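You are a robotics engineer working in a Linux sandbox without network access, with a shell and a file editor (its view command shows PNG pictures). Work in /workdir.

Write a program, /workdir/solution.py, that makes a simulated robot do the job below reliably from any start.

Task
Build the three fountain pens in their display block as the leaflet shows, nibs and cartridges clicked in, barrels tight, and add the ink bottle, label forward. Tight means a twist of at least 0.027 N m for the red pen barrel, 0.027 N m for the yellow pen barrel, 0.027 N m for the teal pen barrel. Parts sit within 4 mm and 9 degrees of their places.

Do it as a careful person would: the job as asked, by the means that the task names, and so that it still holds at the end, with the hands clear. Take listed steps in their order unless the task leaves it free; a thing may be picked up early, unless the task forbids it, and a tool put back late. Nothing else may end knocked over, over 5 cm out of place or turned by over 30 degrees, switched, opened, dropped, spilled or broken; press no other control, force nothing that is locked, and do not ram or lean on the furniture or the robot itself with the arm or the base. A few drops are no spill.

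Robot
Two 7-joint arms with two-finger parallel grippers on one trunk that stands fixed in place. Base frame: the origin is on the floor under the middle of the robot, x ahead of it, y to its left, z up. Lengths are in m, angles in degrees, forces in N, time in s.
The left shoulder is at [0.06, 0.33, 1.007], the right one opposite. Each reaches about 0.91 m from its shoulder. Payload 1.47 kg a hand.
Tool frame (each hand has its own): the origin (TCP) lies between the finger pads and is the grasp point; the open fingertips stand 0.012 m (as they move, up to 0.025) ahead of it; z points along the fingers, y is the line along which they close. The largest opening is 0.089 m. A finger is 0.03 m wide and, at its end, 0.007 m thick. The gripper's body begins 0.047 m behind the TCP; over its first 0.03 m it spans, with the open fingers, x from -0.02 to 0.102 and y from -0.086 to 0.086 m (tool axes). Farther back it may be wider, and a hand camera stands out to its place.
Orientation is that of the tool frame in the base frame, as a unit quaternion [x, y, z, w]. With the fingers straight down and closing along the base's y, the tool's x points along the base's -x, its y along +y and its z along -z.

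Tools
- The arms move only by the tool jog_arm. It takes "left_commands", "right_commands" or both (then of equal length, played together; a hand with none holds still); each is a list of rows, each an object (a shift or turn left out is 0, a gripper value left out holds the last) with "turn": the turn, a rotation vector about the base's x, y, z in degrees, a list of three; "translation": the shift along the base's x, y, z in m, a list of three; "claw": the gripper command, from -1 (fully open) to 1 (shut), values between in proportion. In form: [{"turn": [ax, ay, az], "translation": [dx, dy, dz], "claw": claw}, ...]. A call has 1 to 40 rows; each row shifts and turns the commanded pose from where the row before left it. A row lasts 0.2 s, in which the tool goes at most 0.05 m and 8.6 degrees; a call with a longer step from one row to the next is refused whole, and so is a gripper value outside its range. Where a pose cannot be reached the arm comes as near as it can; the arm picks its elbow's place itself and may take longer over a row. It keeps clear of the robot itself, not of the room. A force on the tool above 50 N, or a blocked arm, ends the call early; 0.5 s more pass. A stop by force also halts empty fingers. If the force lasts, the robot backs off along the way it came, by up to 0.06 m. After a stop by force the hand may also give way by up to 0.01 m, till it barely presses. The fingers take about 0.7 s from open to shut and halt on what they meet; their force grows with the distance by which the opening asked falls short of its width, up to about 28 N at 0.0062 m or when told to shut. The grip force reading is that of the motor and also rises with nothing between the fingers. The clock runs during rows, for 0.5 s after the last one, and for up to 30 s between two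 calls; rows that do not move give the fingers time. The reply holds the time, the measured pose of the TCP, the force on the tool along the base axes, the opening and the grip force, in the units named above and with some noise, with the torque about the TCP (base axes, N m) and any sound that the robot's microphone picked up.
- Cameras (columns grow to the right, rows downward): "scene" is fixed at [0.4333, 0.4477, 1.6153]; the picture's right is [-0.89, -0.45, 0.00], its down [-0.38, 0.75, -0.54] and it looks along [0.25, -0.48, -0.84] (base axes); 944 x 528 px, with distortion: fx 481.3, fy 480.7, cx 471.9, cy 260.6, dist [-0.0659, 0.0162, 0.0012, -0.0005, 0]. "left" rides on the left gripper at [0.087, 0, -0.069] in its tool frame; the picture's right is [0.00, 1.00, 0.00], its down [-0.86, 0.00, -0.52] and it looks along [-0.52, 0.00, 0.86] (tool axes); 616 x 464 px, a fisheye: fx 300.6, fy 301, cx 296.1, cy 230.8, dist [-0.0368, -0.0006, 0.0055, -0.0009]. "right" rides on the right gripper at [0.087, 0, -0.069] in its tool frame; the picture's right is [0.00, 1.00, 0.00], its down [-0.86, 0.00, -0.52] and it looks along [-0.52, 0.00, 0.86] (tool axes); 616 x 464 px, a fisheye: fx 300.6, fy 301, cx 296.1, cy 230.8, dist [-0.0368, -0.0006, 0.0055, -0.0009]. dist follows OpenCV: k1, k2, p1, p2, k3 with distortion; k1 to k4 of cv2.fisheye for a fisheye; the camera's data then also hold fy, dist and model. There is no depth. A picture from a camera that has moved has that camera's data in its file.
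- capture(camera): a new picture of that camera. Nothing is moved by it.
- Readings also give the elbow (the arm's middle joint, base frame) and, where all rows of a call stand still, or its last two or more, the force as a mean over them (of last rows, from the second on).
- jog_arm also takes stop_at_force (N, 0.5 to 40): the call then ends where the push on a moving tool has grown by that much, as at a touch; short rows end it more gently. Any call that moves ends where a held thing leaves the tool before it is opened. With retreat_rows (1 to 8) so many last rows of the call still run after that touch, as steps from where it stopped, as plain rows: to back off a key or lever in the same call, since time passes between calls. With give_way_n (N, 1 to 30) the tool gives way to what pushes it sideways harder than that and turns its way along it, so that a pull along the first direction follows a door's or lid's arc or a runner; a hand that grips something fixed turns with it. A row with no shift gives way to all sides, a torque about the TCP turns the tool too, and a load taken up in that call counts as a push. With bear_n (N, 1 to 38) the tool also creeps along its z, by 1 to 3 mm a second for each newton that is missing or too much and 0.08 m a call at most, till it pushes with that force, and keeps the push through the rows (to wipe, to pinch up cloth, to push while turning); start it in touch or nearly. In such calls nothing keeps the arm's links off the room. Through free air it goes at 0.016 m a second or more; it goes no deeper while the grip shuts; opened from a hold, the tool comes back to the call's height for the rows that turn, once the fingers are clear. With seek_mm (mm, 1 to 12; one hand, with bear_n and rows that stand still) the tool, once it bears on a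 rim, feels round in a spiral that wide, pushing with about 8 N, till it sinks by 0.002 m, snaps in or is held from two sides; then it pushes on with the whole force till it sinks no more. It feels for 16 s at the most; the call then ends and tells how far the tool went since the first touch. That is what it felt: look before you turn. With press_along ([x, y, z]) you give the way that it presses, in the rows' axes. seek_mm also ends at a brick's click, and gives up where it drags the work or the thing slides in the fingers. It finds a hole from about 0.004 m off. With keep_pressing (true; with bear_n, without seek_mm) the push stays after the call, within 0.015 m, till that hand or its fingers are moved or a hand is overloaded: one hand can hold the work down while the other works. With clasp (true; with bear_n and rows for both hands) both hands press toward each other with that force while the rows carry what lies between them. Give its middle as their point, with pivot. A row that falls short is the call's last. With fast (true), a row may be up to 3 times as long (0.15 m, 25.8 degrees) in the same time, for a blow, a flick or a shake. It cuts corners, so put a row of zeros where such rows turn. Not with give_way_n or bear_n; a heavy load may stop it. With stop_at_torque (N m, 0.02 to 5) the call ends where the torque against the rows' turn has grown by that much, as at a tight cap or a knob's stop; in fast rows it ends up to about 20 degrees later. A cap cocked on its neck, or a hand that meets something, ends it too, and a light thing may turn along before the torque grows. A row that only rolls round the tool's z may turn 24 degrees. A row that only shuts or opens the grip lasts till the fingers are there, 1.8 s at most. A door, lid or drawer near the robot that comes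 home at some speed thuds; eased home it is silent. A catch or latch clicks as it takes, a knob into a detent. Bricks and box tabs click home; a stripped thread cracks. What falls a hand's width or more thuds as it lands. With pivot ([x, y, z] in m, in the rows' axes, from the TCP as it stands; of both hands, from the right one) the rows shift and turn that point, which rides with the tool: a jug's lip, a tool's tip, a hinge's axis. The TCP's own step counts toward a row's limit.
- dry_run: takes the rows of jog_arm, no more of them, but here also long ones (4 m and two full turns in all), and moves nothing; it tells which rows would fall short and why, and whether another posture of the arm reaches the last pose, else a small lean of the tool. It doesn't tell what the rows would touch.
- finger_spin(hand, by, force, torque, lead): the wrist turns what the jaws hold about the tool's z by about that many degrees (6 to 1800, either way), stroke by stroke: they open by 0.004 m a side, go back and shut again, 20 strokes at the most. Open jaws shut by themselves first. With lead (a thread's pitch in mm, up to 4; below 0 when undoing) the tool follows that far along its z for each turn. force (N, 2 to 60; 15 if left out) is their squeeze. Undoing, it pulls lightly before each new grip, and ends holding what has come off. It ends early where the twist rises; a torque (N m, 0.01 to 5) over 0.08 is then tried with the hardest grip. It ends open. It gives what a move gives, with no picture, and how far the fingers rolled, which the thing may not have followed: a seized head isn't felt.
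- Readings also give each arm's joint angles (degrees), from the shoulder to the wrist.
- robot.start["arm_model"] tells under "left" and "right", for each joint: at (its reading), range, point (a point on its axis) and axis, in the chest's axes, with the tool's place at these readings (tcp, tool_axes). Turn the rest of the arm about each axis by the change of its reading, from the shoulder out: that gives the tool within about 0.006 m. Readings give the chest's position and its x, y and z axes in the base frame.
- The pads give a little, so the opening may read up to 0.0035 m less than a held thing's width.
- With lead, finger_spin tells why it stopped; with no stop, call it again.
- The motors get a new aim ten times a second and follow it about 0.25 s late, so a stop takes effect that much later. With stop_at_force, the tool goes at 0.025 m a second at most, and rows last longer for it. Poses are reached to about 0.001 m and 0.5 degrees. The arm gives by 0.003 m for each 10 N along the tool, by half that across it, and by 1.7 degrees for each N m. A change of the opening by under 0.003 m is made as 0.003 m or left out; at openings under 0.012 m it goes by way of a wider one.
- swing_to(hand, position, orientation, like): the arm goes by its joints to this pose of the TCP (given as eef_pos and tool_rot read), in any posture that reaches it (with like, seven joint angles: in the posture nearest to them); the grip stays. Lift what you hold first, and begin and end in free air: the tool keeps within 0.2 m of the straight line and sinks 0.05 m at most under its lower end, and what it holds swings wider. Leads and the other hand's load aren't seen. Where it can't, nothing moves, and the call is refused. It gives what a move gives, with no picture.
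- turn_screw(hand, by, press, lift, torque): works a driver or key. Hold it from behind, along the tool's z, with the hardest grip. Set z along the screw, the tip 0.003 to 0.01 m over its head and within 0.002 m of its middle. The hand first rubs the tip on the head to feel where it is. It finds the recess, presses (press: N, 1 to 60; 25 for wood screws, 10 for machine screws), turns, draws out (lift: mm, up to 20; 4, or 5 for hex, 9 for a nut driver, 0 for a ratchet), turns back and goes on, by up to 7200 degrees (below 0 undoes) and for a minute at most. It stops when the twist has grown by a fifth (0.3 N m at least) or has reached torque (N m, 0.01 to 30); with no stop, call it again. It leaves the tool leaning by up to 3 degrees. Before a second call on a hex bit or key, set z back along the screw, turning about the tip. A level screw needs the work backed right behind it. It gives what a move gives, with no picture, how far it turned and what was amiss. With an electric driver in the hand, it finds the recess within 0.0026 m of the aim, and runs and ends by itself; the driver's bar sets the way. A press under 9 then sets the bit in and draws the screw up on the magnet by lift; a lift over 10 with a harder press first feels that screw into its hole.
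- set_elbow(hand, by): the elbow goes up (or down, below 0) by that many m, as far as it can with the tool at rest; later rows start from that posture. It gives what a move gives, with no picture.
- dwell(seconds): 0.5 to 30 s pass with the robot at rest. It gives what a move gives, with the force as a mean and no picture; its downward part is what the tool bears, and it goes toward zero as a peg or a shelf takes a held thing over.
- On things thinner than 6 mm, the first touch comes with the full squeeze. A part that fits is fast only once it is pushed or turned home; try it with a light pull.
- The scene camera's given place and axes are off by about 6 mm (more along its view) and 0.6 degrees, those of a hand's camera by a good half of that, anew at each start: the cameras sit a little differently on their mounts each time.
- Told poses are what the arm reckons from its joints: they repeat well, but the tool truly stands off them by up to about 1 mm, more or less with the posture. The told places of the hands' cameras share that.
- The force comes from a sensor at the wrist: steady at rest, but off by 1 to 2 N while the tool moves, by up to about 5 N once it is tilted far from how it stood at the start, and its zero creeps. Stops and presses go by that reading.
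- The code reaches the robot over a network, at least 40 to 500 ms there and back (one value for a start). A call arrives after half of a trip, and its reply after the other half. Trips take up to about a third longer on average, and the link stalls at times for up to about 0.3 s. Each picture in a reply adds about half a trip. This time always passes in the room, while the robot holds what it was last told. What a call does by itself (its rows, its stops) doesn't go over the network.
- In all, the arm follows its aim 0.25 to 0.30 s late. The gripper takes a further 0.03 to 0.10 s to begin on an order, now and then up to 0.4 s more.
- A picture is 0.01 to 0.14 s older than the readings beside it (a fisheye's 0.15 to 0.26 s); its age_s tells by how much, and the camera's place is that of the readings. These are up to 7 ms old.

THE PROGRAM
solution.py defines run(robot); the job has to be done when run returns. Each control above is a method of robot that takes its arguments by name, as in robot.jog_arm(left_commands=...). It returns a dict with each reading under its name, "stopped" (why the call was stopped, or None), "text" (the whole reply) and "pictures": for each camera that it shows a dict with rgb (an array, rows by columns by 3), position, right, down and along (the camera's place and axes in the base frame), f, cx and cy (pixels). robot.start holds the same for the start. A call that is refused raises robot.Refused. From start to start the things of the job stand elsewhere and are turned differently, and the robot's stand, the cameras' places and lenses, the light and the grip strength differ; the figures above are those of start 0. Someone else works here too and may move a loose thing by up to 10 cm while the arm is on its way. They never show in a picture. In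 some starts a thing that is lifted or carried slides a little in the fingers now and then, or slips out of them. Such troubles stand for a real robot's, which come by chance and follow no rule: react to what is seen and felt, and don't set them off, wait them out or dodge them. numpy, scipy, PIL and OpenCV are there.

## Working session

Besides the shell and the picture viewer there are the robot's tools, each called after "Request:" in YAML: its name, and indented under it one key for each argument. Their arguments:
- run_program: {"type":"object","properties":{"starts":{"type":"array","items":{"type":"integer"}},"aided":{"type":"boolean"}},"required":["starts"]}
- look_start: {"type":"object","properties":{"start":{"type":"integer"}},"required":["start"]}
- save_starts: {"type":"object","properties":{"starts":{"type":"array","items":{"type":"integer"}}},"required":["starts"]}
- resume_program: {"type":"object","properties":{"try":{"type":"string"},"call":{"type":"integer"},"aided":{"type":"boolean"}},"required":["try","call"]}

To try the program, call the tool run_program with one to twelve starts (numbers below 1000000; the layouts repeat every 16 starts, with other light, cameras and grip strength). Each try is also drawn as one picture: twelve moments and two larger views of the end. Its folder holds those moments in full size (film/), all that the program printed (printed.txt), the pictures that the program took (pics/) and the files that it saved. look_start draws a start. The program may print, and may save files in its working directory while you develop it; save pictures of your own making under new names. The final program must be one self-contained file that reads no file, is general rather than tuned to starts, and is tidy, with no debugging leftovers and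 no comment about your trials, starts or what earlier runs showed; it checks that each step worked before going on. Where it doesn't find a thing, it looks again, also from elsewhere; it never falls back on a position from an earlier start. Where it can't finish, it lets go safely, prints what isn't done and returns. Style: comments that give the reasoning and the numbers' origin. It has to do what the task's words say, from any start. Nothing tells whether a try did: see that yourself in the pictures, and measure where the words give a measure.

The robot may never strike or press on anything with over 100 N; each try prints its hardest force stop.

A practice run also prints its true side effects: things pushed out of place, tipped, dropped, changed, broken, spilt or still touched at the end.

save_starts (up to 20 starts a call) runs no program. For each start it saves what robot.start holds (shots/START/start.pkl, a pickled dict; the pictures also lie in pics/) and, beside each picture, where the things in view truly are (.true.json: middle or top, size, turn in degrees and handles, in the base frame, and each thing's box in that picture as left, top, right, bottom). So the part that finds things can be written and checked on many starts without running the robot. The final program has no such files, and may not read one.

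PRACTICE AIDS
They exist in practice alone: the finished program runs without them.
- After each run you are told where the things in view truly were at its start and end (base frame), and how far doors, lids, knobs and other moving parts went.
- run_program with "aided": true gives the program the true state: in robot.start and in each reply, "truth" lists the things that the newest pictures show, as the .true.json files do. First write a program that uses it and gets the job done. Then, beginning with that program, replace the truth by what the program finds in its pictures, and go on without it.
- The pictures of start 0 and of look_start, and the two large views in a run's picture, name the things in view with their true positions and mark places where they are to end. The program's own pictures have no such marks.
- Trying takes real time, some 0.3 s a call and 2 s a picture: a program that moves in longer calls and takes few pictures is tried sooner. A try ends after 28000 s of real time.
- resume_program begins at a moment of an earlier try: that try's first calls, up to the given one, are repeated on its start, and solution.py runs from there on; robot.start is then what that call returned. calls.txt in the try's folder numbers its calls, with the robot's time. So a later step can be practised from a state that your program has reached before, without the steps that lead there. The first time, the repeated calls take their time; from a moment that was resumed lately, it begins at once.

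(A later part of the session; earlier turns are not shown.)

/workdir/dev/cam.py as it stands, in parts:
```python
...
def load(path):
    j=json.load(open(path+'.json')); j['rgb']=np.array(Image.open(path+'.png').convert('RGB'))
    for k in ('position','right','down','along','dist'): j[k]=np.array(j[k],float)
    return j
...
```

```bash
cd /workdir; grep -v "^stops so far" runs/022_start6/printed.txt | sed "s/\['stops so far: [0-9]*'\]//" | grep -v "^NOTE .* \['stops so far" | cut -c1-260 | head -60
```

```text
over l 4.9 p [0.5599 0.3005 0.9699] e [-0.1  0.5 -0.1] er [ 0.  -0.2  0.3] F [-0.3 -0.4  0.2] M [ 0.07 -0.02  0.05] g 0.0888 0.1 q [  2 -15   1 142  -6  18   9]  
over r 10.3 p [ 0.5596 -0.3     0.9701] e [-0.4  0.   0.1] er [ 0.3 -0.  -0.1] F [-0.4 -0.9  0.2] M [ 0.11 -0.03  0.08] g 0.0888 0.1 q [  1 -15   3 142  -4  18   8]  
over l 13.8 p [0.739  0.0424 0.8508] e [-0.   0.2  0.8] er [-0.1 -0.2  0.1] F [-0.7  0.4 -0.4] M [-0.1  -0.11  0.07] g 0.0297 0.0 q [ 11  42   7  84  55  36 -92]  
over l 16.6 p [0.6954 0.0139 0.85  ] e [ 0.   0.3 -0. ] er [-0.1  0.3 -0. ] F [-0.4  0.  -0.6] M [ 0.   -0.1   0.02] g 0.0297 0.1 q [ 47  38 -23  94  31  23 -20]  
over l 19.3 p [ 0.6994 -0.0378  0.8508] e [0.5 0.6 0.8] er [ 0.  -0.   0.2] F [-0.5 -0.3  0.7] M [0.03 0.01 0.02] g 0.0297 0.1 q [ 80  63 -61  86  25  27  46]  
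NOTE ===== teal pen cap
pose (np.float64(-28.63411629975528), np.float64(-6.634116299755281), 30)
over l 22.9 p [0.6177 0.3128 0.8449] e [-0.2 -0.2 -0.1] er [-0.2  0.   0.2] F [-0.9 -0.3  0. ] M [ 0.04 -0.1   0.02] g 0.0297 0.0 q [ 30  13 -26 131  38   9 -36]  
   T teal pen cap [0.686, 0.305, 0.775] -91.0 0 [0.744, 0.806] rel [ 68.3  -7.8 -69.9]
over l 24.8 p [0.6876 0.3045 0.8108] e [ 0.1 -0.5 -1.2] er [-0.2  0.1  0.3] F [-0.7  0.  -0.2] M [ 0.01 -0.1   0.02] g 0.0297 0.0 q [ 24  28 -20 114  46  12 -40]  
   T teal pen cap [0.686, 0.305, 0.775] -91.0 0 [0.744, 0.806] rel [ -1.6   0.5 -35.8]
feel l 26.5 p [0.6876 0.3052 0.7899] e [ 0.1  0.4 -0.1] er [-0.   0.   0.2] F [-0.3  0.1  0.1] M [ 0.01 -0.03  0.01] g 0.0297 0.1 q [ 21  31 -16 114  49   9 -44]  
grip l 27.5 p [0.6876 0.3051 0.79  ] e [ 0.1  0.3 -0. ] er [-0.1  0.  -0.4] F [-0.7 -0.3  0. ] M [ 0.05 -0.09  0.04] g 0.0168 28.1 q [ 21  31 -16 114  49   9 -44]  
over l 31.7 p [ 0.6937 -0.0166  0.8265] e [-0.2 -0.5  0.5] er [ 0.2 -0.2 -0.1] F [-0.7 -0.1  0. ] M [ 0.03 -0.09  0.07] g 0.0168 28.1 q [ 47  42 -22  91  31  22 -20]  
   T teal pen cap [0.692, -0.015, 0.812] -113.0 0 [0.781, 0.843] rel [ -1.7   1.6 -14.5]
NOTE held 0.0168 slide 0.5 tilt 0 off [-0.3  1. ] yaw 0.0
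go l 33.1 p [ 0.7556 -0.0508  0.826 ] e [ 0.  -0.2 -0. ] er [ 0.3 -0.2 -0. ] F [ 0.2 -0.2 -0.2] M [0.02 0.   0.  ] g 0.0168 27.6 q [ 42  57 -22  64  28  33 -14]  
feel l 35.5 p [ 0.7559 -0.05    0.8037] e [0.3 0.6 6.2] er [ 0.2 -0.1 -0. ] F [-0.7  0.1  0.3] M [ 0.   -0.08  0.03] g 0.0168 28.1 q [ 42  59 -21  64  28  30 -14] STOP 
twist l 38.9 p [ 0.7551 -0.0495  0.8006] e [0.1 0.9 0.4] er [ 0.4  0.1 -0.3] F [ 0.2  1.7 -0.1] M [ 0.03 -0.09 -0.01] g 0.0168 27.9 q [ 41  59 -20  65  28  30 -15]  
feel l 39.7 p [ 0.755  -0.0497  0.797 ] e [-0.1  0.7 -0.5] er [ 0.2  0.1 -0.3] F [-0.1  1.3 -0.3] M [ 0.03 -0.11  0.01] g 0.0168 27.3 q [ 41  59 -20  65  28  30 -15]  
NOTE cap tries 1
over l 42.0 p [ 0.6932 -0.0156  0.8653] e [-0.6  0.4  0.3] er [0.1 0.1 0. ] F [-0.5  0.2 -0.3] M [-0.03 -0.08  0.02] g 0.0297 0.0 q [ 48  38 -23  90  28  26 -18]  
   T teal pen cap [0.753, -0.049, 0.781] -111.0 0 [0.75, 0.812] rel [ 59.8 -33.4 -84.3]
NOTE end [0.75, 0.812] 2.0
NOTE ===== yellow pen cap
pose (np.float64(-24.29135504247761), np.float64(-2.2913550424776084), 30)
over l 44.4 p [0.6157 0.1883 0.8451] e [0.1 0.5 0.1] er [-0.1  0.2 -0.1] F [-0.4 -0.1  0.3] M [ 0.02 -0.02  0.01] g 0.0297 0.1 q [ 60  20 -43 128  23   9  -2]  
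   T yellow pen cap [0.684, 0.185, 0.775] -91.0 0 [0.744, 0.806] rel [ 68.3  -3.3 -70.1]
over l 46.1 p [0.6851 0.1855 0.8124] e [-0.4  0.5  0.4] er [-0.1  0.2 -0.1] F [-0.7  0.1 -0.1] M [ 0.   -0.12  0.  ] g 0.0297 0.1 q [ 44  32 -29 112  30  11  -8]  
   T yellow pen cap [0.684, 0.185, 0.775] -91.0 0 [0.744, 0.806] rel [ -1.1  -0.5 -37.4]
feel l 47.8 p [0.6857 0.1857 0.7905] e [0.3 0.6 0.5] er [-0.   0.  -0.1] F [-0.7  0.1  0.5] M [ 0.   -0.04  0.  ] g 0.0297 0.0 q [ 41  35 -26 112  32   8 -10]  
grip l 48.8 p [0.6855 0.1854 0.7904] e [0.1 0.3 0.4] er [-0.   0.1 -0.1] F [-0.4  0.   0.7] M [-0.01  0.01  0.  ] g 0.0168 27.9 q [ 41  35 -26 112  32   8 -10]  
over l 52.0 p [0.7149 0.0339 0.8259] e [ 0.  -0.5 -0.1] er [ 0. -0.  0.] F [-0.4 -0.1  0. ] M [ 0.03 -0.05  0.02] g 0.0165 27.9 q [ 41  41 -19  92  28  20 -19]  
   T yellow pen cap [0.713, 0.035, 0.81] -98.0 1 [0.779, 0.842] rel [ -1.9   1.1 -15.9]
NOTE held 0.0165 slide -0.5 tilt 1 off [-0.5  0.9] yaw 15.0
go l 53.5 p [0.7792 0.0046 0.8263] e [ 0.1 -0.1  0.3] er [ 0. -0.  0.] F [-1.   0.6  0.1] M [-0.06 -0.13  0.  ] g 0.0165 28.4 q [ 37  56 -20  66  26  32 -13]  
feel l 55.3 p [0.7792 0.0048 0.8127] e [ 0.   0.1 13.8] er [ 0. -0.  0.] F [-0.5  0.5 -0.4] M [-0.07 -0.1  -0.02] g 0.0165 28.0 q [ 36  57 -19  66  26  30 -14] STOP 
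comply l 56.1 p [0.7793 0.0048 0.814 ] e [0.1 0.  0.8] er [ 0. -0.  0.] F [-0.6  0.6  0. ] M [-0.07 -0.08 -0.02] g 0.0165 28.0 q [ 36  57 -19  66  26  30 -14]  
feel l 57.5 p [0.7796 0.0048 0.8103] e [ 0.4  0.  11.4] er [ 0. -0.  0.] F [0.  0.7 0.6] M [-0.05 -0.09 -0.02] g 0.0165 28.6 q [ 36  57 -19  66  26  30 -14] STOP 
comply l 58.2 p [0.7794 0.0047 0.8108] e [-0.2 -0.1  0. ] er [ 0. -0.  0.] F [-0.2  0.7 -0.1] M [-0.08 -0.03 -0.04] g 0.0165 27.9 q [ 36  57 -19  66  26  30 -14]  
feel l 59.3 p [0.7796 0.0049 0.8103] e [ 0.   0.1 11.4] er [ 0. -0.  0.] F [-0.1  1.   0.4] M [-0.08 -0.03 -0.04] g 0.0165 28.0 q [ 36  57 -19  66  26  30 -13] STOP 
comply l 60.1 p [0.7796 0.0048 0.811 ] e [ 0.  -0.1  0.2] er [ 0. -0.  0.] F [-0.4  0.7 -0.3] M [-0.09 -0.07 -0.03] g 0.0165 27.9 q [ 36  57 -19  66  26  30 -13]  
feel l 61.1 p [0.7797 0.0049 0.8103] e [ 0.1  0.  11.4] er [ 0. -0.  0.] F [-0.1  0.5  0.3] M [-0.03 -0.07  0.  ] g 0.0165 28.1 q [ 36  57 -18  66  26  30 -13] STOP 
comply l 61.9 p [0.7796 0.0049 0.8107] e [-0.1  0.  -0.1] er [ 0. -0.  0.] F [-0.5  0.5  0.1] M [-0.05 -0.05 -0.02] g 0.0165 28.2 q [ 36  57 -18  66  26  30 -13]  
feel l 63.0 p [0.7799 0.0052 0.81  ] e [ 0.2  0.3 11.1] er [ 0. -0.  0.] F [-0.4  0.8  0.2] M [-0.05 -0.11 -0.01] g 0.0165 27.4 q [ 36  57 -18  66  26  30 -13] STOP 
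comply l 63.8 p [0.7799 0.0051 0.8108] e [ 0.  -0.1  0.3] er [ 0. -0.  0.] F [-0.5  0.3 -0.6] M [-0.03 -0.11  0.01] g 0.0165 27.3 q [ 36  57 -18  66  26  30 -13]  
feel l 64.9 p [0.78   0.0053 0.8101] e [ 0.1  0.1 11.2] er [ 0. -0.  0.] F [-0.3  0.5  0.2] M [-0.03 -0.07 -0.01] g 0.0165 27.4 q [ 36  57 -18  66  25  30 -13] STOP 
comply l 65.7 p [0.7799 0.0051 0.8106] e [-0.1 -0.2  0. ] er [ 0. -0.  0.] F [-0.2  0.6 -0.1] M [-0.06 -0.03 -0.02] g 0.0165 27.8 q [ 36  57 -18  66  25  30 -13]  
feel l 66.8 p [0.7799 0.0054 0.81  ] e [-0.1  0.1 11.1] er [ 0. -0.  0.] F [0.2 0.5 0.7] M [-0.01  0.01 -0.02] g 0.0165 27.9 q [ 36  57 -18  66  25  30 -13] STOP 
comply l 67.5 p [0.7797 0.0052 0.8106] e [-0.2 -0.2  0.1] er [ 0. -0.  0.] F [-0.4  0.2  0. ] M [-0.01 -0.04  0.  ] g 0.0165 27.9 q [ 36  57 -18  66  25  30 -13]  
feel l 68.6 p [0.7801 0.0054 0.8099] e [ 0.2  0.  11. ] er [ 0. -0.  0.] F [-0.1 -0.1  0.8] M [ 0.06 -0.01  0.03] g 0.0165 28.2 q [ 36  57 -18  66  25  30 -13] STOP 
comply l 69.4 p [0.7801 0.0053 0.8104] e [ 0.  -0.1  0. ] er [ 0. -0.  0.] F [-0.3 -0.2  0.1] M [ 0.05 -0.02  0.02] g 0.0165 27.8 q [ 36  57 -18  66  25  30 -13]  
NOTE cap tries 7
over l 71.5 p [0.7152 0.0341 0.8657] e [ 0.3 -0.3  0.7] er [-0.  -0.1  0.1] F [-0.9  0.1  0.1] M [ 0.   -0.11  0.02] g 0.0297 0.0 q [ 41  37 -20  92  24  24 -15]  
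   T yellow pen cap [0.784, 0.007, 0.792] -97.0 15 [0.759, 0.825] rel [ 68.8 -27.1 -73.7]
NOTE end [0.759, 0.825] 16.0
NOTE ===== red pen cap
pose (np.float64(-19.933731522728454), np.float64(2.066268477271546), 30)
over l 73.8 p [0.6164 0.2432 0.8447] e [-0.1  0.7 -0.3] er [ 0.   0.1 -0. ] F [-0.3  0.2  0.3] M [-0.01 -0.02 -0.01] g 0.0297 0.1 q [ 53  17 -42 131  17   8   1]  
   T red pen cap [0.685, 0.245, 0.775] -91.0 0 [0.744, 0.806] rel [ 68.6   1.8 -69.7]
```

```bash
cd /workdir; for s in 2 3 6 14; do echo == $s; grep -E "^NOTE (held|end|=====|cap tries|pecks|click)" runs/022_start$s/printed.txt | cut -c6-140 | paste -sd' ' | sed 's/=====/\n/g'; done
```

```text
== 2

 teal pen cap held 0.0168 slide -0.3 tilt 1 off [-1.5 -0.4] yaw 0.0 cap tries 0 end [0.75, 0.812] -2.0 
 yellow pen cap held 0.0164 slide -0.6 tilt 0 off [-1.1 -0.2] yaw 0.0 cap tries 1 end [0.75, 0.812] -1.0 
 red pen cap held 0.0164 slide -0.4 tilt 0 off [-0.5 -0.2] yaw 0.0 cap tries 0 end [0.75, 0.812] 1.0 
 teal nib unit held 0.0108 slide -0.0 tilt 0 off [-0. -0.] yaw 0.0 pecks 0 click True 2 14.9 end [0.786, 0.829] 0.0 
 yellow nib unit held 0.0108 slide -0.3 tilt 0 off [-0.9 -1.1] yaw 0.0 pecks 0 click True 2 15.9 end [0.786, 0.829] 0.0 
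 red nib unit held 0.0108 slide -0.6 tilt 0 off [-0.7  0.2] yaw 0.0 pecks 0 click True 2 16.5 end [0.786, 0.829] 0.0 
 red ink cartridge held 0.0072 slide -0.5 tilt 0 off [ 1.2 -0.1] yaw -10.0 pecks 0 click True 3 11.3 end [0.812, 0.86] -10.0 
 yellow ink cartridge held 0.0072 slide 0.3 tilt 0 off [-0.4 -0.1] yaw -20.0 pecks 0 click True 3 13.3 end [0.812, 0.86] -19.0 
 teal ink cartridge held 0.0072 slide -0.1 tilt 0 off [-0.1 -0.2] yaw -29.0 pecks 0 click True 3 13.6 end [0.812, 0.86] -29.0 
 red pen barrel held 0.0159 slide 0.5 tilt 0 off [1.  0.4] yaw -13.0 pecks 0 end [0.823, 0.903] -13.0 
 yellow pen barrel held 0.0156 slide -0.6 tilt 0 off [-0.4  0.1] yaw -13.0 pecks 0 end [0.823, 0.903] -13.0 
 teal pen barrel held 0.0159 slide -0.3 tilt 1 off [ 0.2 -0. ] yaw -26.0 pecks 0 end [0.823, 0.903] -26.0 
 square ink bottle held 0.0348 hold 0.02548959999680178 tilt 0 off [-1.1 -0.1] pecks 0
== 3

 teal pen cap held 0.0167 slide -0.6 tilt 1 off [-0.8  0.5] yaw 0.0 cap tries 1 end [0.75, 0.812] -2.0 
 yellow pen cap held 0.0167 slide 0.5 tilt 0 off [-0.4  0. ] yaw 0.0 cap tries 1 end [0.75, 0.812] -3.0 
 red pen cap held 0.0165 slide -0.0 tilt 1 off [0.6 0.4] yaw 0.0 cap tries 0 end [0.75, 0.812] -1.0 
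 teal nib unit held 0.0108 slide 0.1 tilt 1 off [0.3 0. ] yaw 0.0 pecks 0 click True 2 13.8 end [0.786, 0.829] 0.0 
 yellow nib unit held 0.0108 slide -1.4 tilt 1 off [-0.7 -0.9] yaw 0.0 pecks 0 click True 2 13.6 end [0.786, 0.829] -1.0 
 red nib unit held 0.0108 slide -0.3 tilt 0 off [-0.8  1.1] yaw -1.0 pecks 0 click True 2 15.8 end [0.786, 0.829] -1.0 
 red ink cartridge held 0.0073 slide 0.4 tilt 1 off [-0.1 -0.1] yaw 1.0 pecks 0 click True 3 11.3 end [0.812, 0.86] 1.0 
 yellow ink cartridge held 0.0073 slide -0.5 tilt 1 off [-0.8  0.2] yaw -35.0 pecks 0 click True 3 10.7 end [0.812, 0.86] -35.0 
 teal ink cartridge held 0.0073 slide -1.4 tilt 0 off [0.8 0.3] yaw -46.0 pecks 0 click True 3 11.1 end [0.812, 0.86] -46.0 
 red pen barrel held 0.0156 slide -0.4 tilt 0 off [-0.1  0.1] yaw -37.0 pecks 0 end [0.823, 0.903] -37.0 
 yellow pen barrel held 0.0161 slide -0.3 tilt 0 off [0.1 0.3] yaw -26.0 pecks 0 end [0.823, 0.903] -26.0 
 teal pen barrel held 0.0161 slide 0.4 tilt 1 off [1.1 0.4] yaw -39.0 pecks 0 end [0.823, 0.903] -51.0 
 square ink bottle held 0.0348 hold 0.0261021861466455 tilt 0 off [0.1 1.1] pecks 0
== 6

 teal pen cap held 0.0168 slide 0.5 tilt 0 off [-0.3  1. ] yaw 0.0 cap tries 1 end [0.75, 0.812] 2.0 
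 yellow pen cap held 0.0165 slide -0.5 tilt 1 off [-0.5  0.9] yaw 15.0 cap tries 7 end [0.759, 0.825] 16.0 
 red pen cap held 0.0168 slide -0.1 tilt 1 off [-0.5  0.2] yaw 0.0 cap tries 1 end [0.75, 0.812] -1.0 
 teal nib unit held 0.0109 slide 0.1 tilt 0 off [-0.4  0.6] yaw 0.0 pecks 0 click True 3 17.7 end [0.786, 0.829] 1.0 
 yellow nib unit held 0.0109 slide -0.3 tilt 0 off [-0.5  0.4] yaw 0.0 pecks 3 click False 8 1.8 end [0.766, 0.791] 21.0 
 red nib unit held 0.0109 slide 0.1 tilt 1 off [0.7 0.7] yaw 0.0 pecks 0 click True 3 17.5 end [0.786, 0.829] -1.0 
 red ink cartridge held 0.0073 slide 0.2 tilt 0 off [ 0.1 -0.4] yaw 74.0 pecks 0 click True 3 10.9 end [0.812, 0.86] 73.0 
 yellow ink cartridge held 0.0073 slide -0.2 tilt 0 off [0.3 0.1] yaw 67.0 pecks 0 click False 8 9.4 end [0.772, 0.78] 244.0 
 teal ink cartridge held 0.0073 slide -0.3 tilt 1 off [-0.1 -0.2] yaw 58.0 pecks 0 click True 3 11.6 end [0.812, 0.86] 58.0 
 red pen barrel held 0.0157 slide 0.3 tilt 0 off [ 0.  -0.4] yaw 68.0 pecks 0 end [0.823, 0.903] 68.0 
 yellow pen barrel held 0.0157 slide -0.1 tilt 0 off [0.8 0.6] yaw 69.0 pecks 0 end [0.736, 0.759] 277.0 
 teal pen barrel held 0.0157 slide -0.0 tilt 0 off [0.5 0.2] yaw 57.0 pecks 0 end [0.823, 0.903] 57.0 
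 square ink bottle held 0.0347 hold 0.02652622912138347 tilt 0 off [ 0.5 -0.6] pecks 12
== 14

 teal pen cap held 0.0167 slide 0.0 tilt 1 off [0.6 0.1] yaw 0.0 cap tries 1 end [0.75, 0.812] 1.0 
 yellow pen cap held 0.0167 slide -0.2 tilt 0 off [-0.2 -0.6] yaw 0.0 cap tries 1 end [0.75, 0.812] 0.0 
 red pen cap held 0.0167 slide 0.3 tilt 1 off [ 0.1 -0.3] yaw 0.0 cap tries 1 end [0.75, 0.812] -2.0 
 teal nib unit held 0.0108 slide -0.6 tilt 0 off [-0.3  0.9] yaw 0.0 pecks 0 click True 2 13.3 end [0.786, 0.829] 1.0 
 yellow nib unit held 0.0108 slide -0.3 tilt 0 off [-0.7  0.5] yaw 0.0 pecks 0 click True 2 13.3 end [0.786, 0.829] 0.0 
 red nib unit held 0.0108 slide -0.4 tilt 1 off [-0.4  0.4] yaw 0.0 pecks 0 click True 3 18.0 end [0.786, 0.829] -5.0 
 red ink cartridge held 0.0072 slide 0.3 tilt 0 off [-0.2  0.2] yaw 33.0 pecks 1 click True 3 9.1 end [0.812, 0.86] 33.0 
 yellow ink cartridge held 0.0072 slide -0.4 tilt 0 off [ 0.4 -0.4] yaw 23.0 pecks 0 click True 3 8.3 end [0.812, 0.86] 23.0 
 teal ink cartridge held 0.0072 slide -0.5 tilt 0 off [ 0.5 -0.8] yaw 15.0 pecks 0 click True 3 9.9 end [0.812, 0.86] 15.0 
 red pen barrel held 0.0157 slide -0.4 tilt 1 off [-0.6 -0. ] yaw 32.0 pecks 2 end [0.823, 0.903] 32.0 
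 yellow pen barrel held 0.0157 slide 0.5 tilt 0 off [-0.6 -0.4] yaw 32.0 pecks 0 end [0.823, 0.903] 32.0 
 teal pen barrel held 0.016 slide -0.2 tilt 1 off [-0.2 -0.1] yaw 18.0 pecks 5 end [0.823, 0.903] 18.0 
 square ink bottle held 0.0347 hold 0.02620722295296607 tilt 0 off [ 0.6 -1.5] pecks 0
```

```bash
cd /workdir; ls runs/022_start6/pics | head -30; python -c "
import pickle
L=pickle.load(open('runs/022_start6/log.pkl','rb'))
for i,l in enumerate(L): print(i,l['label'],l['hand'],end=' | ')
"
```

```text
000_left.json
000_left.png
000_right.json
000_right.png
000_scene.json
000_scene.png
003_left.json
003_left.png
007_right.json
007_right.png
010_left.json
010_left.png
012_left.json
012_left.png
015_left.json
015_left.png
017_left.json
017_left.png
020_left.json
020_left.png
025_left.json
025_left.png
032_left.json
032_left.png
035_left.json
035_left.png
037_left.json
037_left.png
042_left.json
042_left.png
0 park left | 1 park right | 2 calib left | 3 calib left | 4 calib left | 5 pick teal pen cap left | 6 above teal pen cap left | 7 place teal pen cap left | 8 done teal pen cap left | 9 pick yellow pen cap left | 10 above yellow pen cap left | 11 place yellow pen cap left | 12 done yellow pen cap left | 13 pick red pen cap left | 14 above red pen cap left | 15 place red pen cap left | 16 done red pen cap left | 17 pick teal nib unit left | 18 above teal nib unit left | 19 place teal nib unit left | 20 done teal nib unit left | 21 pick yellow nib unit left | 22 above yellow nib unit left | 23 place yellow nib unit left | 24 done yellow nib unit left | 25 pick red nib unit left | 26 above red nib unit left | 27 place red nib unit left | 28 done red nib unit left | 29 calib right | 30 calib right | 31 calib right | 32 pick red ink cartridge right | 33 above red ink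 cartridge right | 34 place red ink cartridge right | 35 done red ink cartridge right | 36 pick yellow ink cartridge right | 37 above yellow ink cartridge right | 38 place yellow ink cartridge right | 39 done yellow ink cartridge right | 40 pick teal ink cartridge right | 41 above teal ink cartridge right | 42 place teal ink cartridge right | 43 done teal ink cartridge right | 44 pick red pen barrel right | 45 above red pen barrel right | 46 place red pen barrel right | 47 done red pen barrel right | 48 pick yellow pen barrel right | 49 above yellow pen barrel right | 50 place yellow pen barrel right | 51 done yellow pen barrel right | 52 pick teal pen barrel right | 53 above teal pen barrel right | 54 place teal pen barrel right | 55 done teal pen barrel right | 56 pick square ink bottle right | 57 above square ink bottle right | 58 place square ink bottle right | 59 done square ink bottle right | 60 park right | 
```

```bash
cd /workdir; grep -v "^stops so far" runs/022_start6/printed.txt | grep -E "^(over|feel|go|peck|push) r" | sed "s/\['stops so far: [0-9]*'\]//" | awk '{print}' | cut -c1-300 | sed -E 's/e \[[^]]*\] er \[[^]]*\] F \[[^]]*\] M \[[^]]*\]//' | head -70
```

```text
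over r 10.3 p [ 0.5596 -0.3     0.9701]  g 0.0888 0.1 q [  1 -15   3 142  -4  18   8]  
over r 186.0 p [ 0.6996 -0.0022  0.8704]  g 0.0297 0.1 q [ 20  39  20  87 -72  48  98]  
over r 188.1 p [ 0.6935 -0.054   0.8699]  g 0.0297 0.0 q [-13  39  43  97 -49  29  32]  
over r 190.1 p [ 0.7358 -0.0848  0.8698]  g 0.0297 0.0 q [-37  68  71  90 -41  31 -34]  
over r 193.9 p [ 0.665  -0.3457  0.8454]  g 0.0297 0.0 q [-33  22  26 122 -64   3  53]  
over r 195.6 p [ 0.7354 -0.346   0.7999]  g 0.0297 0.0 q [-26  38  21 105 -67   6  53]  
feel r 197.4 p [ 0.7352 -0.3468  0.773 ]  g 0.0297 0.0 q [-22  41  16 103 -72   3  59]  
over r 203.2 p [0.7399 0.0284 0.8648]  g 0.0073 28.2 q [ -2  51  40  80 -58  27  34]  
go r 204.7 p [0.8025 0.0611 0.8655]  g 0.0073 28.3 q [ 10  68  41  49 -52  38  20]  
feel r 206.1 p [0.8025 0.0607 0.8529]  g 0.0073 27.7 q [ 10  68  40  49 -52  37  21]  
push r 207.3 p [0.8017 0.0612 0.8505]  g 0.0073 27.9 q [ 10  68  40  50 -52  36  22]  
push r 208.5 p [0.8017 0.0607 0.8457]  g 0.0073 28.5 q [  9  68  40  50 -52  36  22]  
push r 209.7 p [0.8025 0.0603 0.8443]  g 0.0073 27.7 q [  9  68  40  51 -53  35  22]  
push r 210.9 p [0.801  0.0605 0.8393]  g 0.0073 27.7 q [  9  68  39  51 -53  34  23]  ['heard: snap', 'stops so far: 1']
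over r 214.3 p [0.7402 0.0282 0.9   ]  g 0.03 0.0 q [ -3  49  43  79 -55  31  31]  
over r 217.4 p [ 0.6418 -0.2951  0.8445]  g 0.03 0.0 q [-41  22  42 124 -48  14  36]  
over r 219.1 p [ 0.7124 -0.2911  0.7995]  g 0.03 0.1 q [-29  38  33 107 -56  17  40]  
feel r 220.9 p [ 0.7118 -0.2906  0.7728]  g 0.03 0.1 q [-26  40  28 106 -60  14  44]  
over r 226.3 p [ 0.7147 -0.0231  0.8651]  g 0.0073 27.7 q [ -9  46  44  88 -52  34  30]  
go r 227.8 p [0.7784 0.005  0.8648]  g 0.0073 27.7 q [  2  60  42  61 -49  43  21]  
feel r 229.2 p [0.7784 0.0052 0.8523]  g 0.0073 27.1 q [  2  60  42  62 -49  42  22]  
push r 230.4 p [0.7774 0.005  0.8461]  g 0.0073 28.4 q [  2  60  41  62 -49  41  22]  
push r 231.6 p [0.7773 0.0045 0.8401]  g 0.0073 27.9 q [  2  61  41  63 -50  40  22]  
push r 232.8 p [0.7774 0.0046 0.8344]  g 0.0073 27.9 q [  2  61  40  63 -50  40  23]  
push r 234.0 p [0.7774 0.0048 0.8281]  g 0.0073 27.8 q [  2  62  40  63 -50  39  23]  
push r 235.2 p [0.7766 0.0045 0.8226]  g 0.0073 27.7 q [  2  62  40  63 -50  38  23]  
push r 236.4 p [0.7769 0.0048 0.8165]  g 0.0073 27.8 q [  2  62  39  63 -50  38  24]  
push r 237.6 p [0.7767 0.005  0.8145]  g 0.0073 28.0 q [  2  63  39  63 -50  38  24]  
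push r 238.8 p [0.7765 0.0052 0.8138]  g 0.0073 27.5 q [  2  63  39  63 -50  37  24]  
push r 240.0 p [0.7754 0.0063 0.8062]  g 0.0073 28.4 q [  3  63  39  63 -50  37  24]  
over r 243.9 p [ 0.715  -0.0237  0.901 ]  g 0.03 0.1 q [ -9  42  45  87 -47  36  27]  
over r 247.4 p [ 0.6215 -0.2463  0.8445]  g 0.03 0.1 q [-36  18  41 128 -46  11  35]  
over r 249.2 p [ 0.6899 -0.2356  0.7991]  g 0.03 0.0 q [-24  34  31 111 -56  14  42]  
feel r 251.9 p [ 0.6902 -0.2348  0.773 ]  g 0.03 0.1 q [-20  37  26 110 -60  12  46]  
over r 256.7 p [ 0.6901 -0.0758  0.8653]  g 0.0073 28.1 q [-16  37  43 100 -49  27  32]  
go r 258.2 p [ 0.7552 -0.0492  0.865 ]  g 0.0073 28.2 q [ -6  49  40  79 -47  35  27]  
feel r 259.6 p [ 0.7554 -0.0493  0.8533]  g 0.0073 27.8 q [ -6  50  39  79 -48  34  27]  
push r 260.8 p [ 0.755  -0.0495  0.8506]  g 0.0073 28.1 q [ -6  50  39  80 -48  33  28]  
push r 262.0 p [ 0.7543 -0.0491  0.8454]  g 0.0073 27.8 q [ -6  50  38  80 -49  33  28]  
push r 263.2 p [ 0.7558 -0.0487  0.8443]  g 0.0073 27.9 q [ -6  50  38  80 -49  32  28]  
push r 264.4 p [ 0.7538 -0.0489  0.8391]  g 0.0073 28.0 q [ -6  50  38  81 -49  31  29]  ['heard: snap', 'stops so far: 1']
over r 267.6 p [ 0.6905 -0.0758  0.8998]  g 0.03 0.1 q [-17  34  46 100 -44  30  29]  
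over r 270.6 p [ 0.6984 -0.2745  0.8448]  g 0.03 0.0 q [-24  27  24 115 -62   5  50]  
over r 272.1 p [ 0.7682 -0.2691  0.8308]  g 0.03 0.1 q [-21  40  26  98 -57  11  42]  
feel r 274.4 p [ 0.768  -0.2689  0.7931]  g 0.03 0.1 q [-17  44  21  97 -63   8  48]  
over r 279.8 p [0.74   0.0284 0.9158]  g 0.0157 28.3 q [ -2  46  41  80 -51  30  30]  
go r 281.2 p [0.8022 0.0614 0.9164]  g 0.0157 28.1 q [ 10  63  40  48 -47  41  18]  
feel r 284.4 p [0.8021 0.0613 0.8708]  g 0.0157 28.4 q [ 10  65  38  51 -48  36  20]  
over r 286.5 p [0.7397 0.0286 0.9203]  g 0.0297 0.0 q [ -2  46  42  80 -52  30  30]  
over r 289.9 p [ 0.7198 -0.3251  0.8443]  g 0.0297 0.0 q [-34  34  37 106 -46  21  32]  
over r 291.4 p [ 0.7907 -0.3241  0.8312]  g 0.0297 0.0 q [-26  47  34  86 -46  28  28]  
feel r 293.7 p [ 0.7896 -0.3243  0.7931]  g 0.0297 0.0 q [-24  50  30  86 -48  24  30]  
over r 299.1 p [ 0.7152 -0.0236  0.9165]  g 0.0157 27.9 q [ -9  42  45  85 -45  38  26]  
go r 300.5 p [0.7782 0.0051 0.9163]  g 0.0157 27.9 q [  3  56  42  58 -44  48  18]  
feel r 303.5 p [0.7777 0.0054 0.8701]  g 0.0157 28.1 q [  3  58  39  62 -45  42  20]  
over r 305.5 p [ 0.7149 -0.0234  0.9198]  g 0.0297 0.0 q [ -9  41  45  86 -44  38  26]  
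over r 308.2 p [ 0.6759 -0.224   0.8453]  g 0.03 0.0 q [-30  28  39 115 -48  18  35]  
over r 309.7 p [ 0.7448 -0.2134  0.831 ]  g 0.03 0.1 q [-21  41  35  97 -48  24  32]  
feel r 312.0 p [ 0.7448 -0.2132  0.7929]  g 0.0297 0.1 q [-19  45  32  96 -53  20  36]  
over r 316.4 p [ 0.6905 -0.0762  0.9159]  g 0.0157 28.2 q [-19  34  48  98 -43  33  27]  
go r 317.9 p [ 0.7545 -0.0499  0.9151]  g 0.0157 28.0 q [ -8  46  43  77 -44  41  23]  
feel r 320.9 p [ 0.7551 -0.05    0.8707]  g 0.0157 27.6 q [ -6  49  40  79 -46  36  26]  
over r 323.1 p [ 0.6903 -0.0761  0.9203]  g 0.0297 0.1 q [-18  33  48  98 -42  33  27]  
over r 326.7 p [ 0.5012 -0.2523  0.8448]  g 0.0596 0.1 q [ -54  -13   72  145  147    7 -133]  
over r 328.4 p [ 0.5696 -0.2402  0.8098]  g 0.0596 0.1 q [-101  -26  117  134  139   16 -118]  
feel r 330.9 p [ 0.5704 -0.24    0.7659]  g 0.0596 0.0 q [-104  -35  121  134  145   23 -118]  
over r 335.6 p [ 0.6605 -0.0684  0.8155]  g 0.0347 27.9 q [-128  -60  157   60  150  -46  -96]  
go r 337.1 p [ 0.7187 -0.0949  0.8066]  g 0.0347 28.2 q [-144  -79  168   21  150  -58 -109]  ['right hand out of reach, approached as far as the arm can: row 4 (row 4: joint 3 at its end (1 is at the shoulder); short by 0.0
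feel r 338.6 p [ 0.7193 -0.0944  0.7981]  g 0.0347 27.7 q [-142  -76  166   28  149  -55 -106] STOP 
peck r 339.8 p [ 0.7241 -0.0975  0.8012]  g 0.0347 27.9 q [-144  -78  169   24  148  -56 -108]  ['right hand out of reach, approached as far as the arm can: row 3 (row 3: joint 3 at its end (1 is at the shoulder); short by 0
```

```bash
cd /workdir; cat dev/mont.py; P=runs/022_start6/pics; ls $P/*.png | sed -n '4,20p' | xargs -n1 basename | paste -sd' '; python dev/mont.py pics/m1.png 3 1 - $P/017_left.png $P/020_left.png $P/025_left.png $P/037_left.png $P/042_left.png $(ls $P/*_left.png | sed -n '13p')
```

```text
import sys
from PIL import Image, ImageDraw
def mont(files,out,cols=2,scale=1.0,crop=None):
    ims=[Image.open(f).convert('RGB') for f in files]
    if crop: ims=[i.crop(crop) for i in ims]
    ims=[i.resize((int(i.width*scale),int(i.height*scale)),Image.LANCZOS) for i in ims]
    w=max(i.width for i in ims);h=max(i.height for i in ims)
    M=Image.new('RGB',(w*cols,h*((len(ims)+cols-1)//cols)))
    for k,i in enumerate(ims):
        ImageDraw.Draw(i).text((3,3),files[k].split('/')[-1],fill=(255,255,0))
        M.paste(i,((k%cols)*w,(k//cols)*h))
    M.save(out)
if __name__=='__main__':
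    out=sys.argv[1];cols=int(sys.argv[2]);scale=float(sys.argv[3]);crop=None if sys.argv[4]=='-' else tuple(map(int,sys.argv[4].split(',')))
    mont(sys.argv[5:],out,cols,scale,crop)
003_left.png 007_right.png 010_left.png 012_left.png 015_left.png 017_left.png 020_left.png 025_left.png 032_left.png 035_left.png 037_left.png 042_left.png 064_left.png 067_left.png 069_left.png 074_left.png 081_left.png
```

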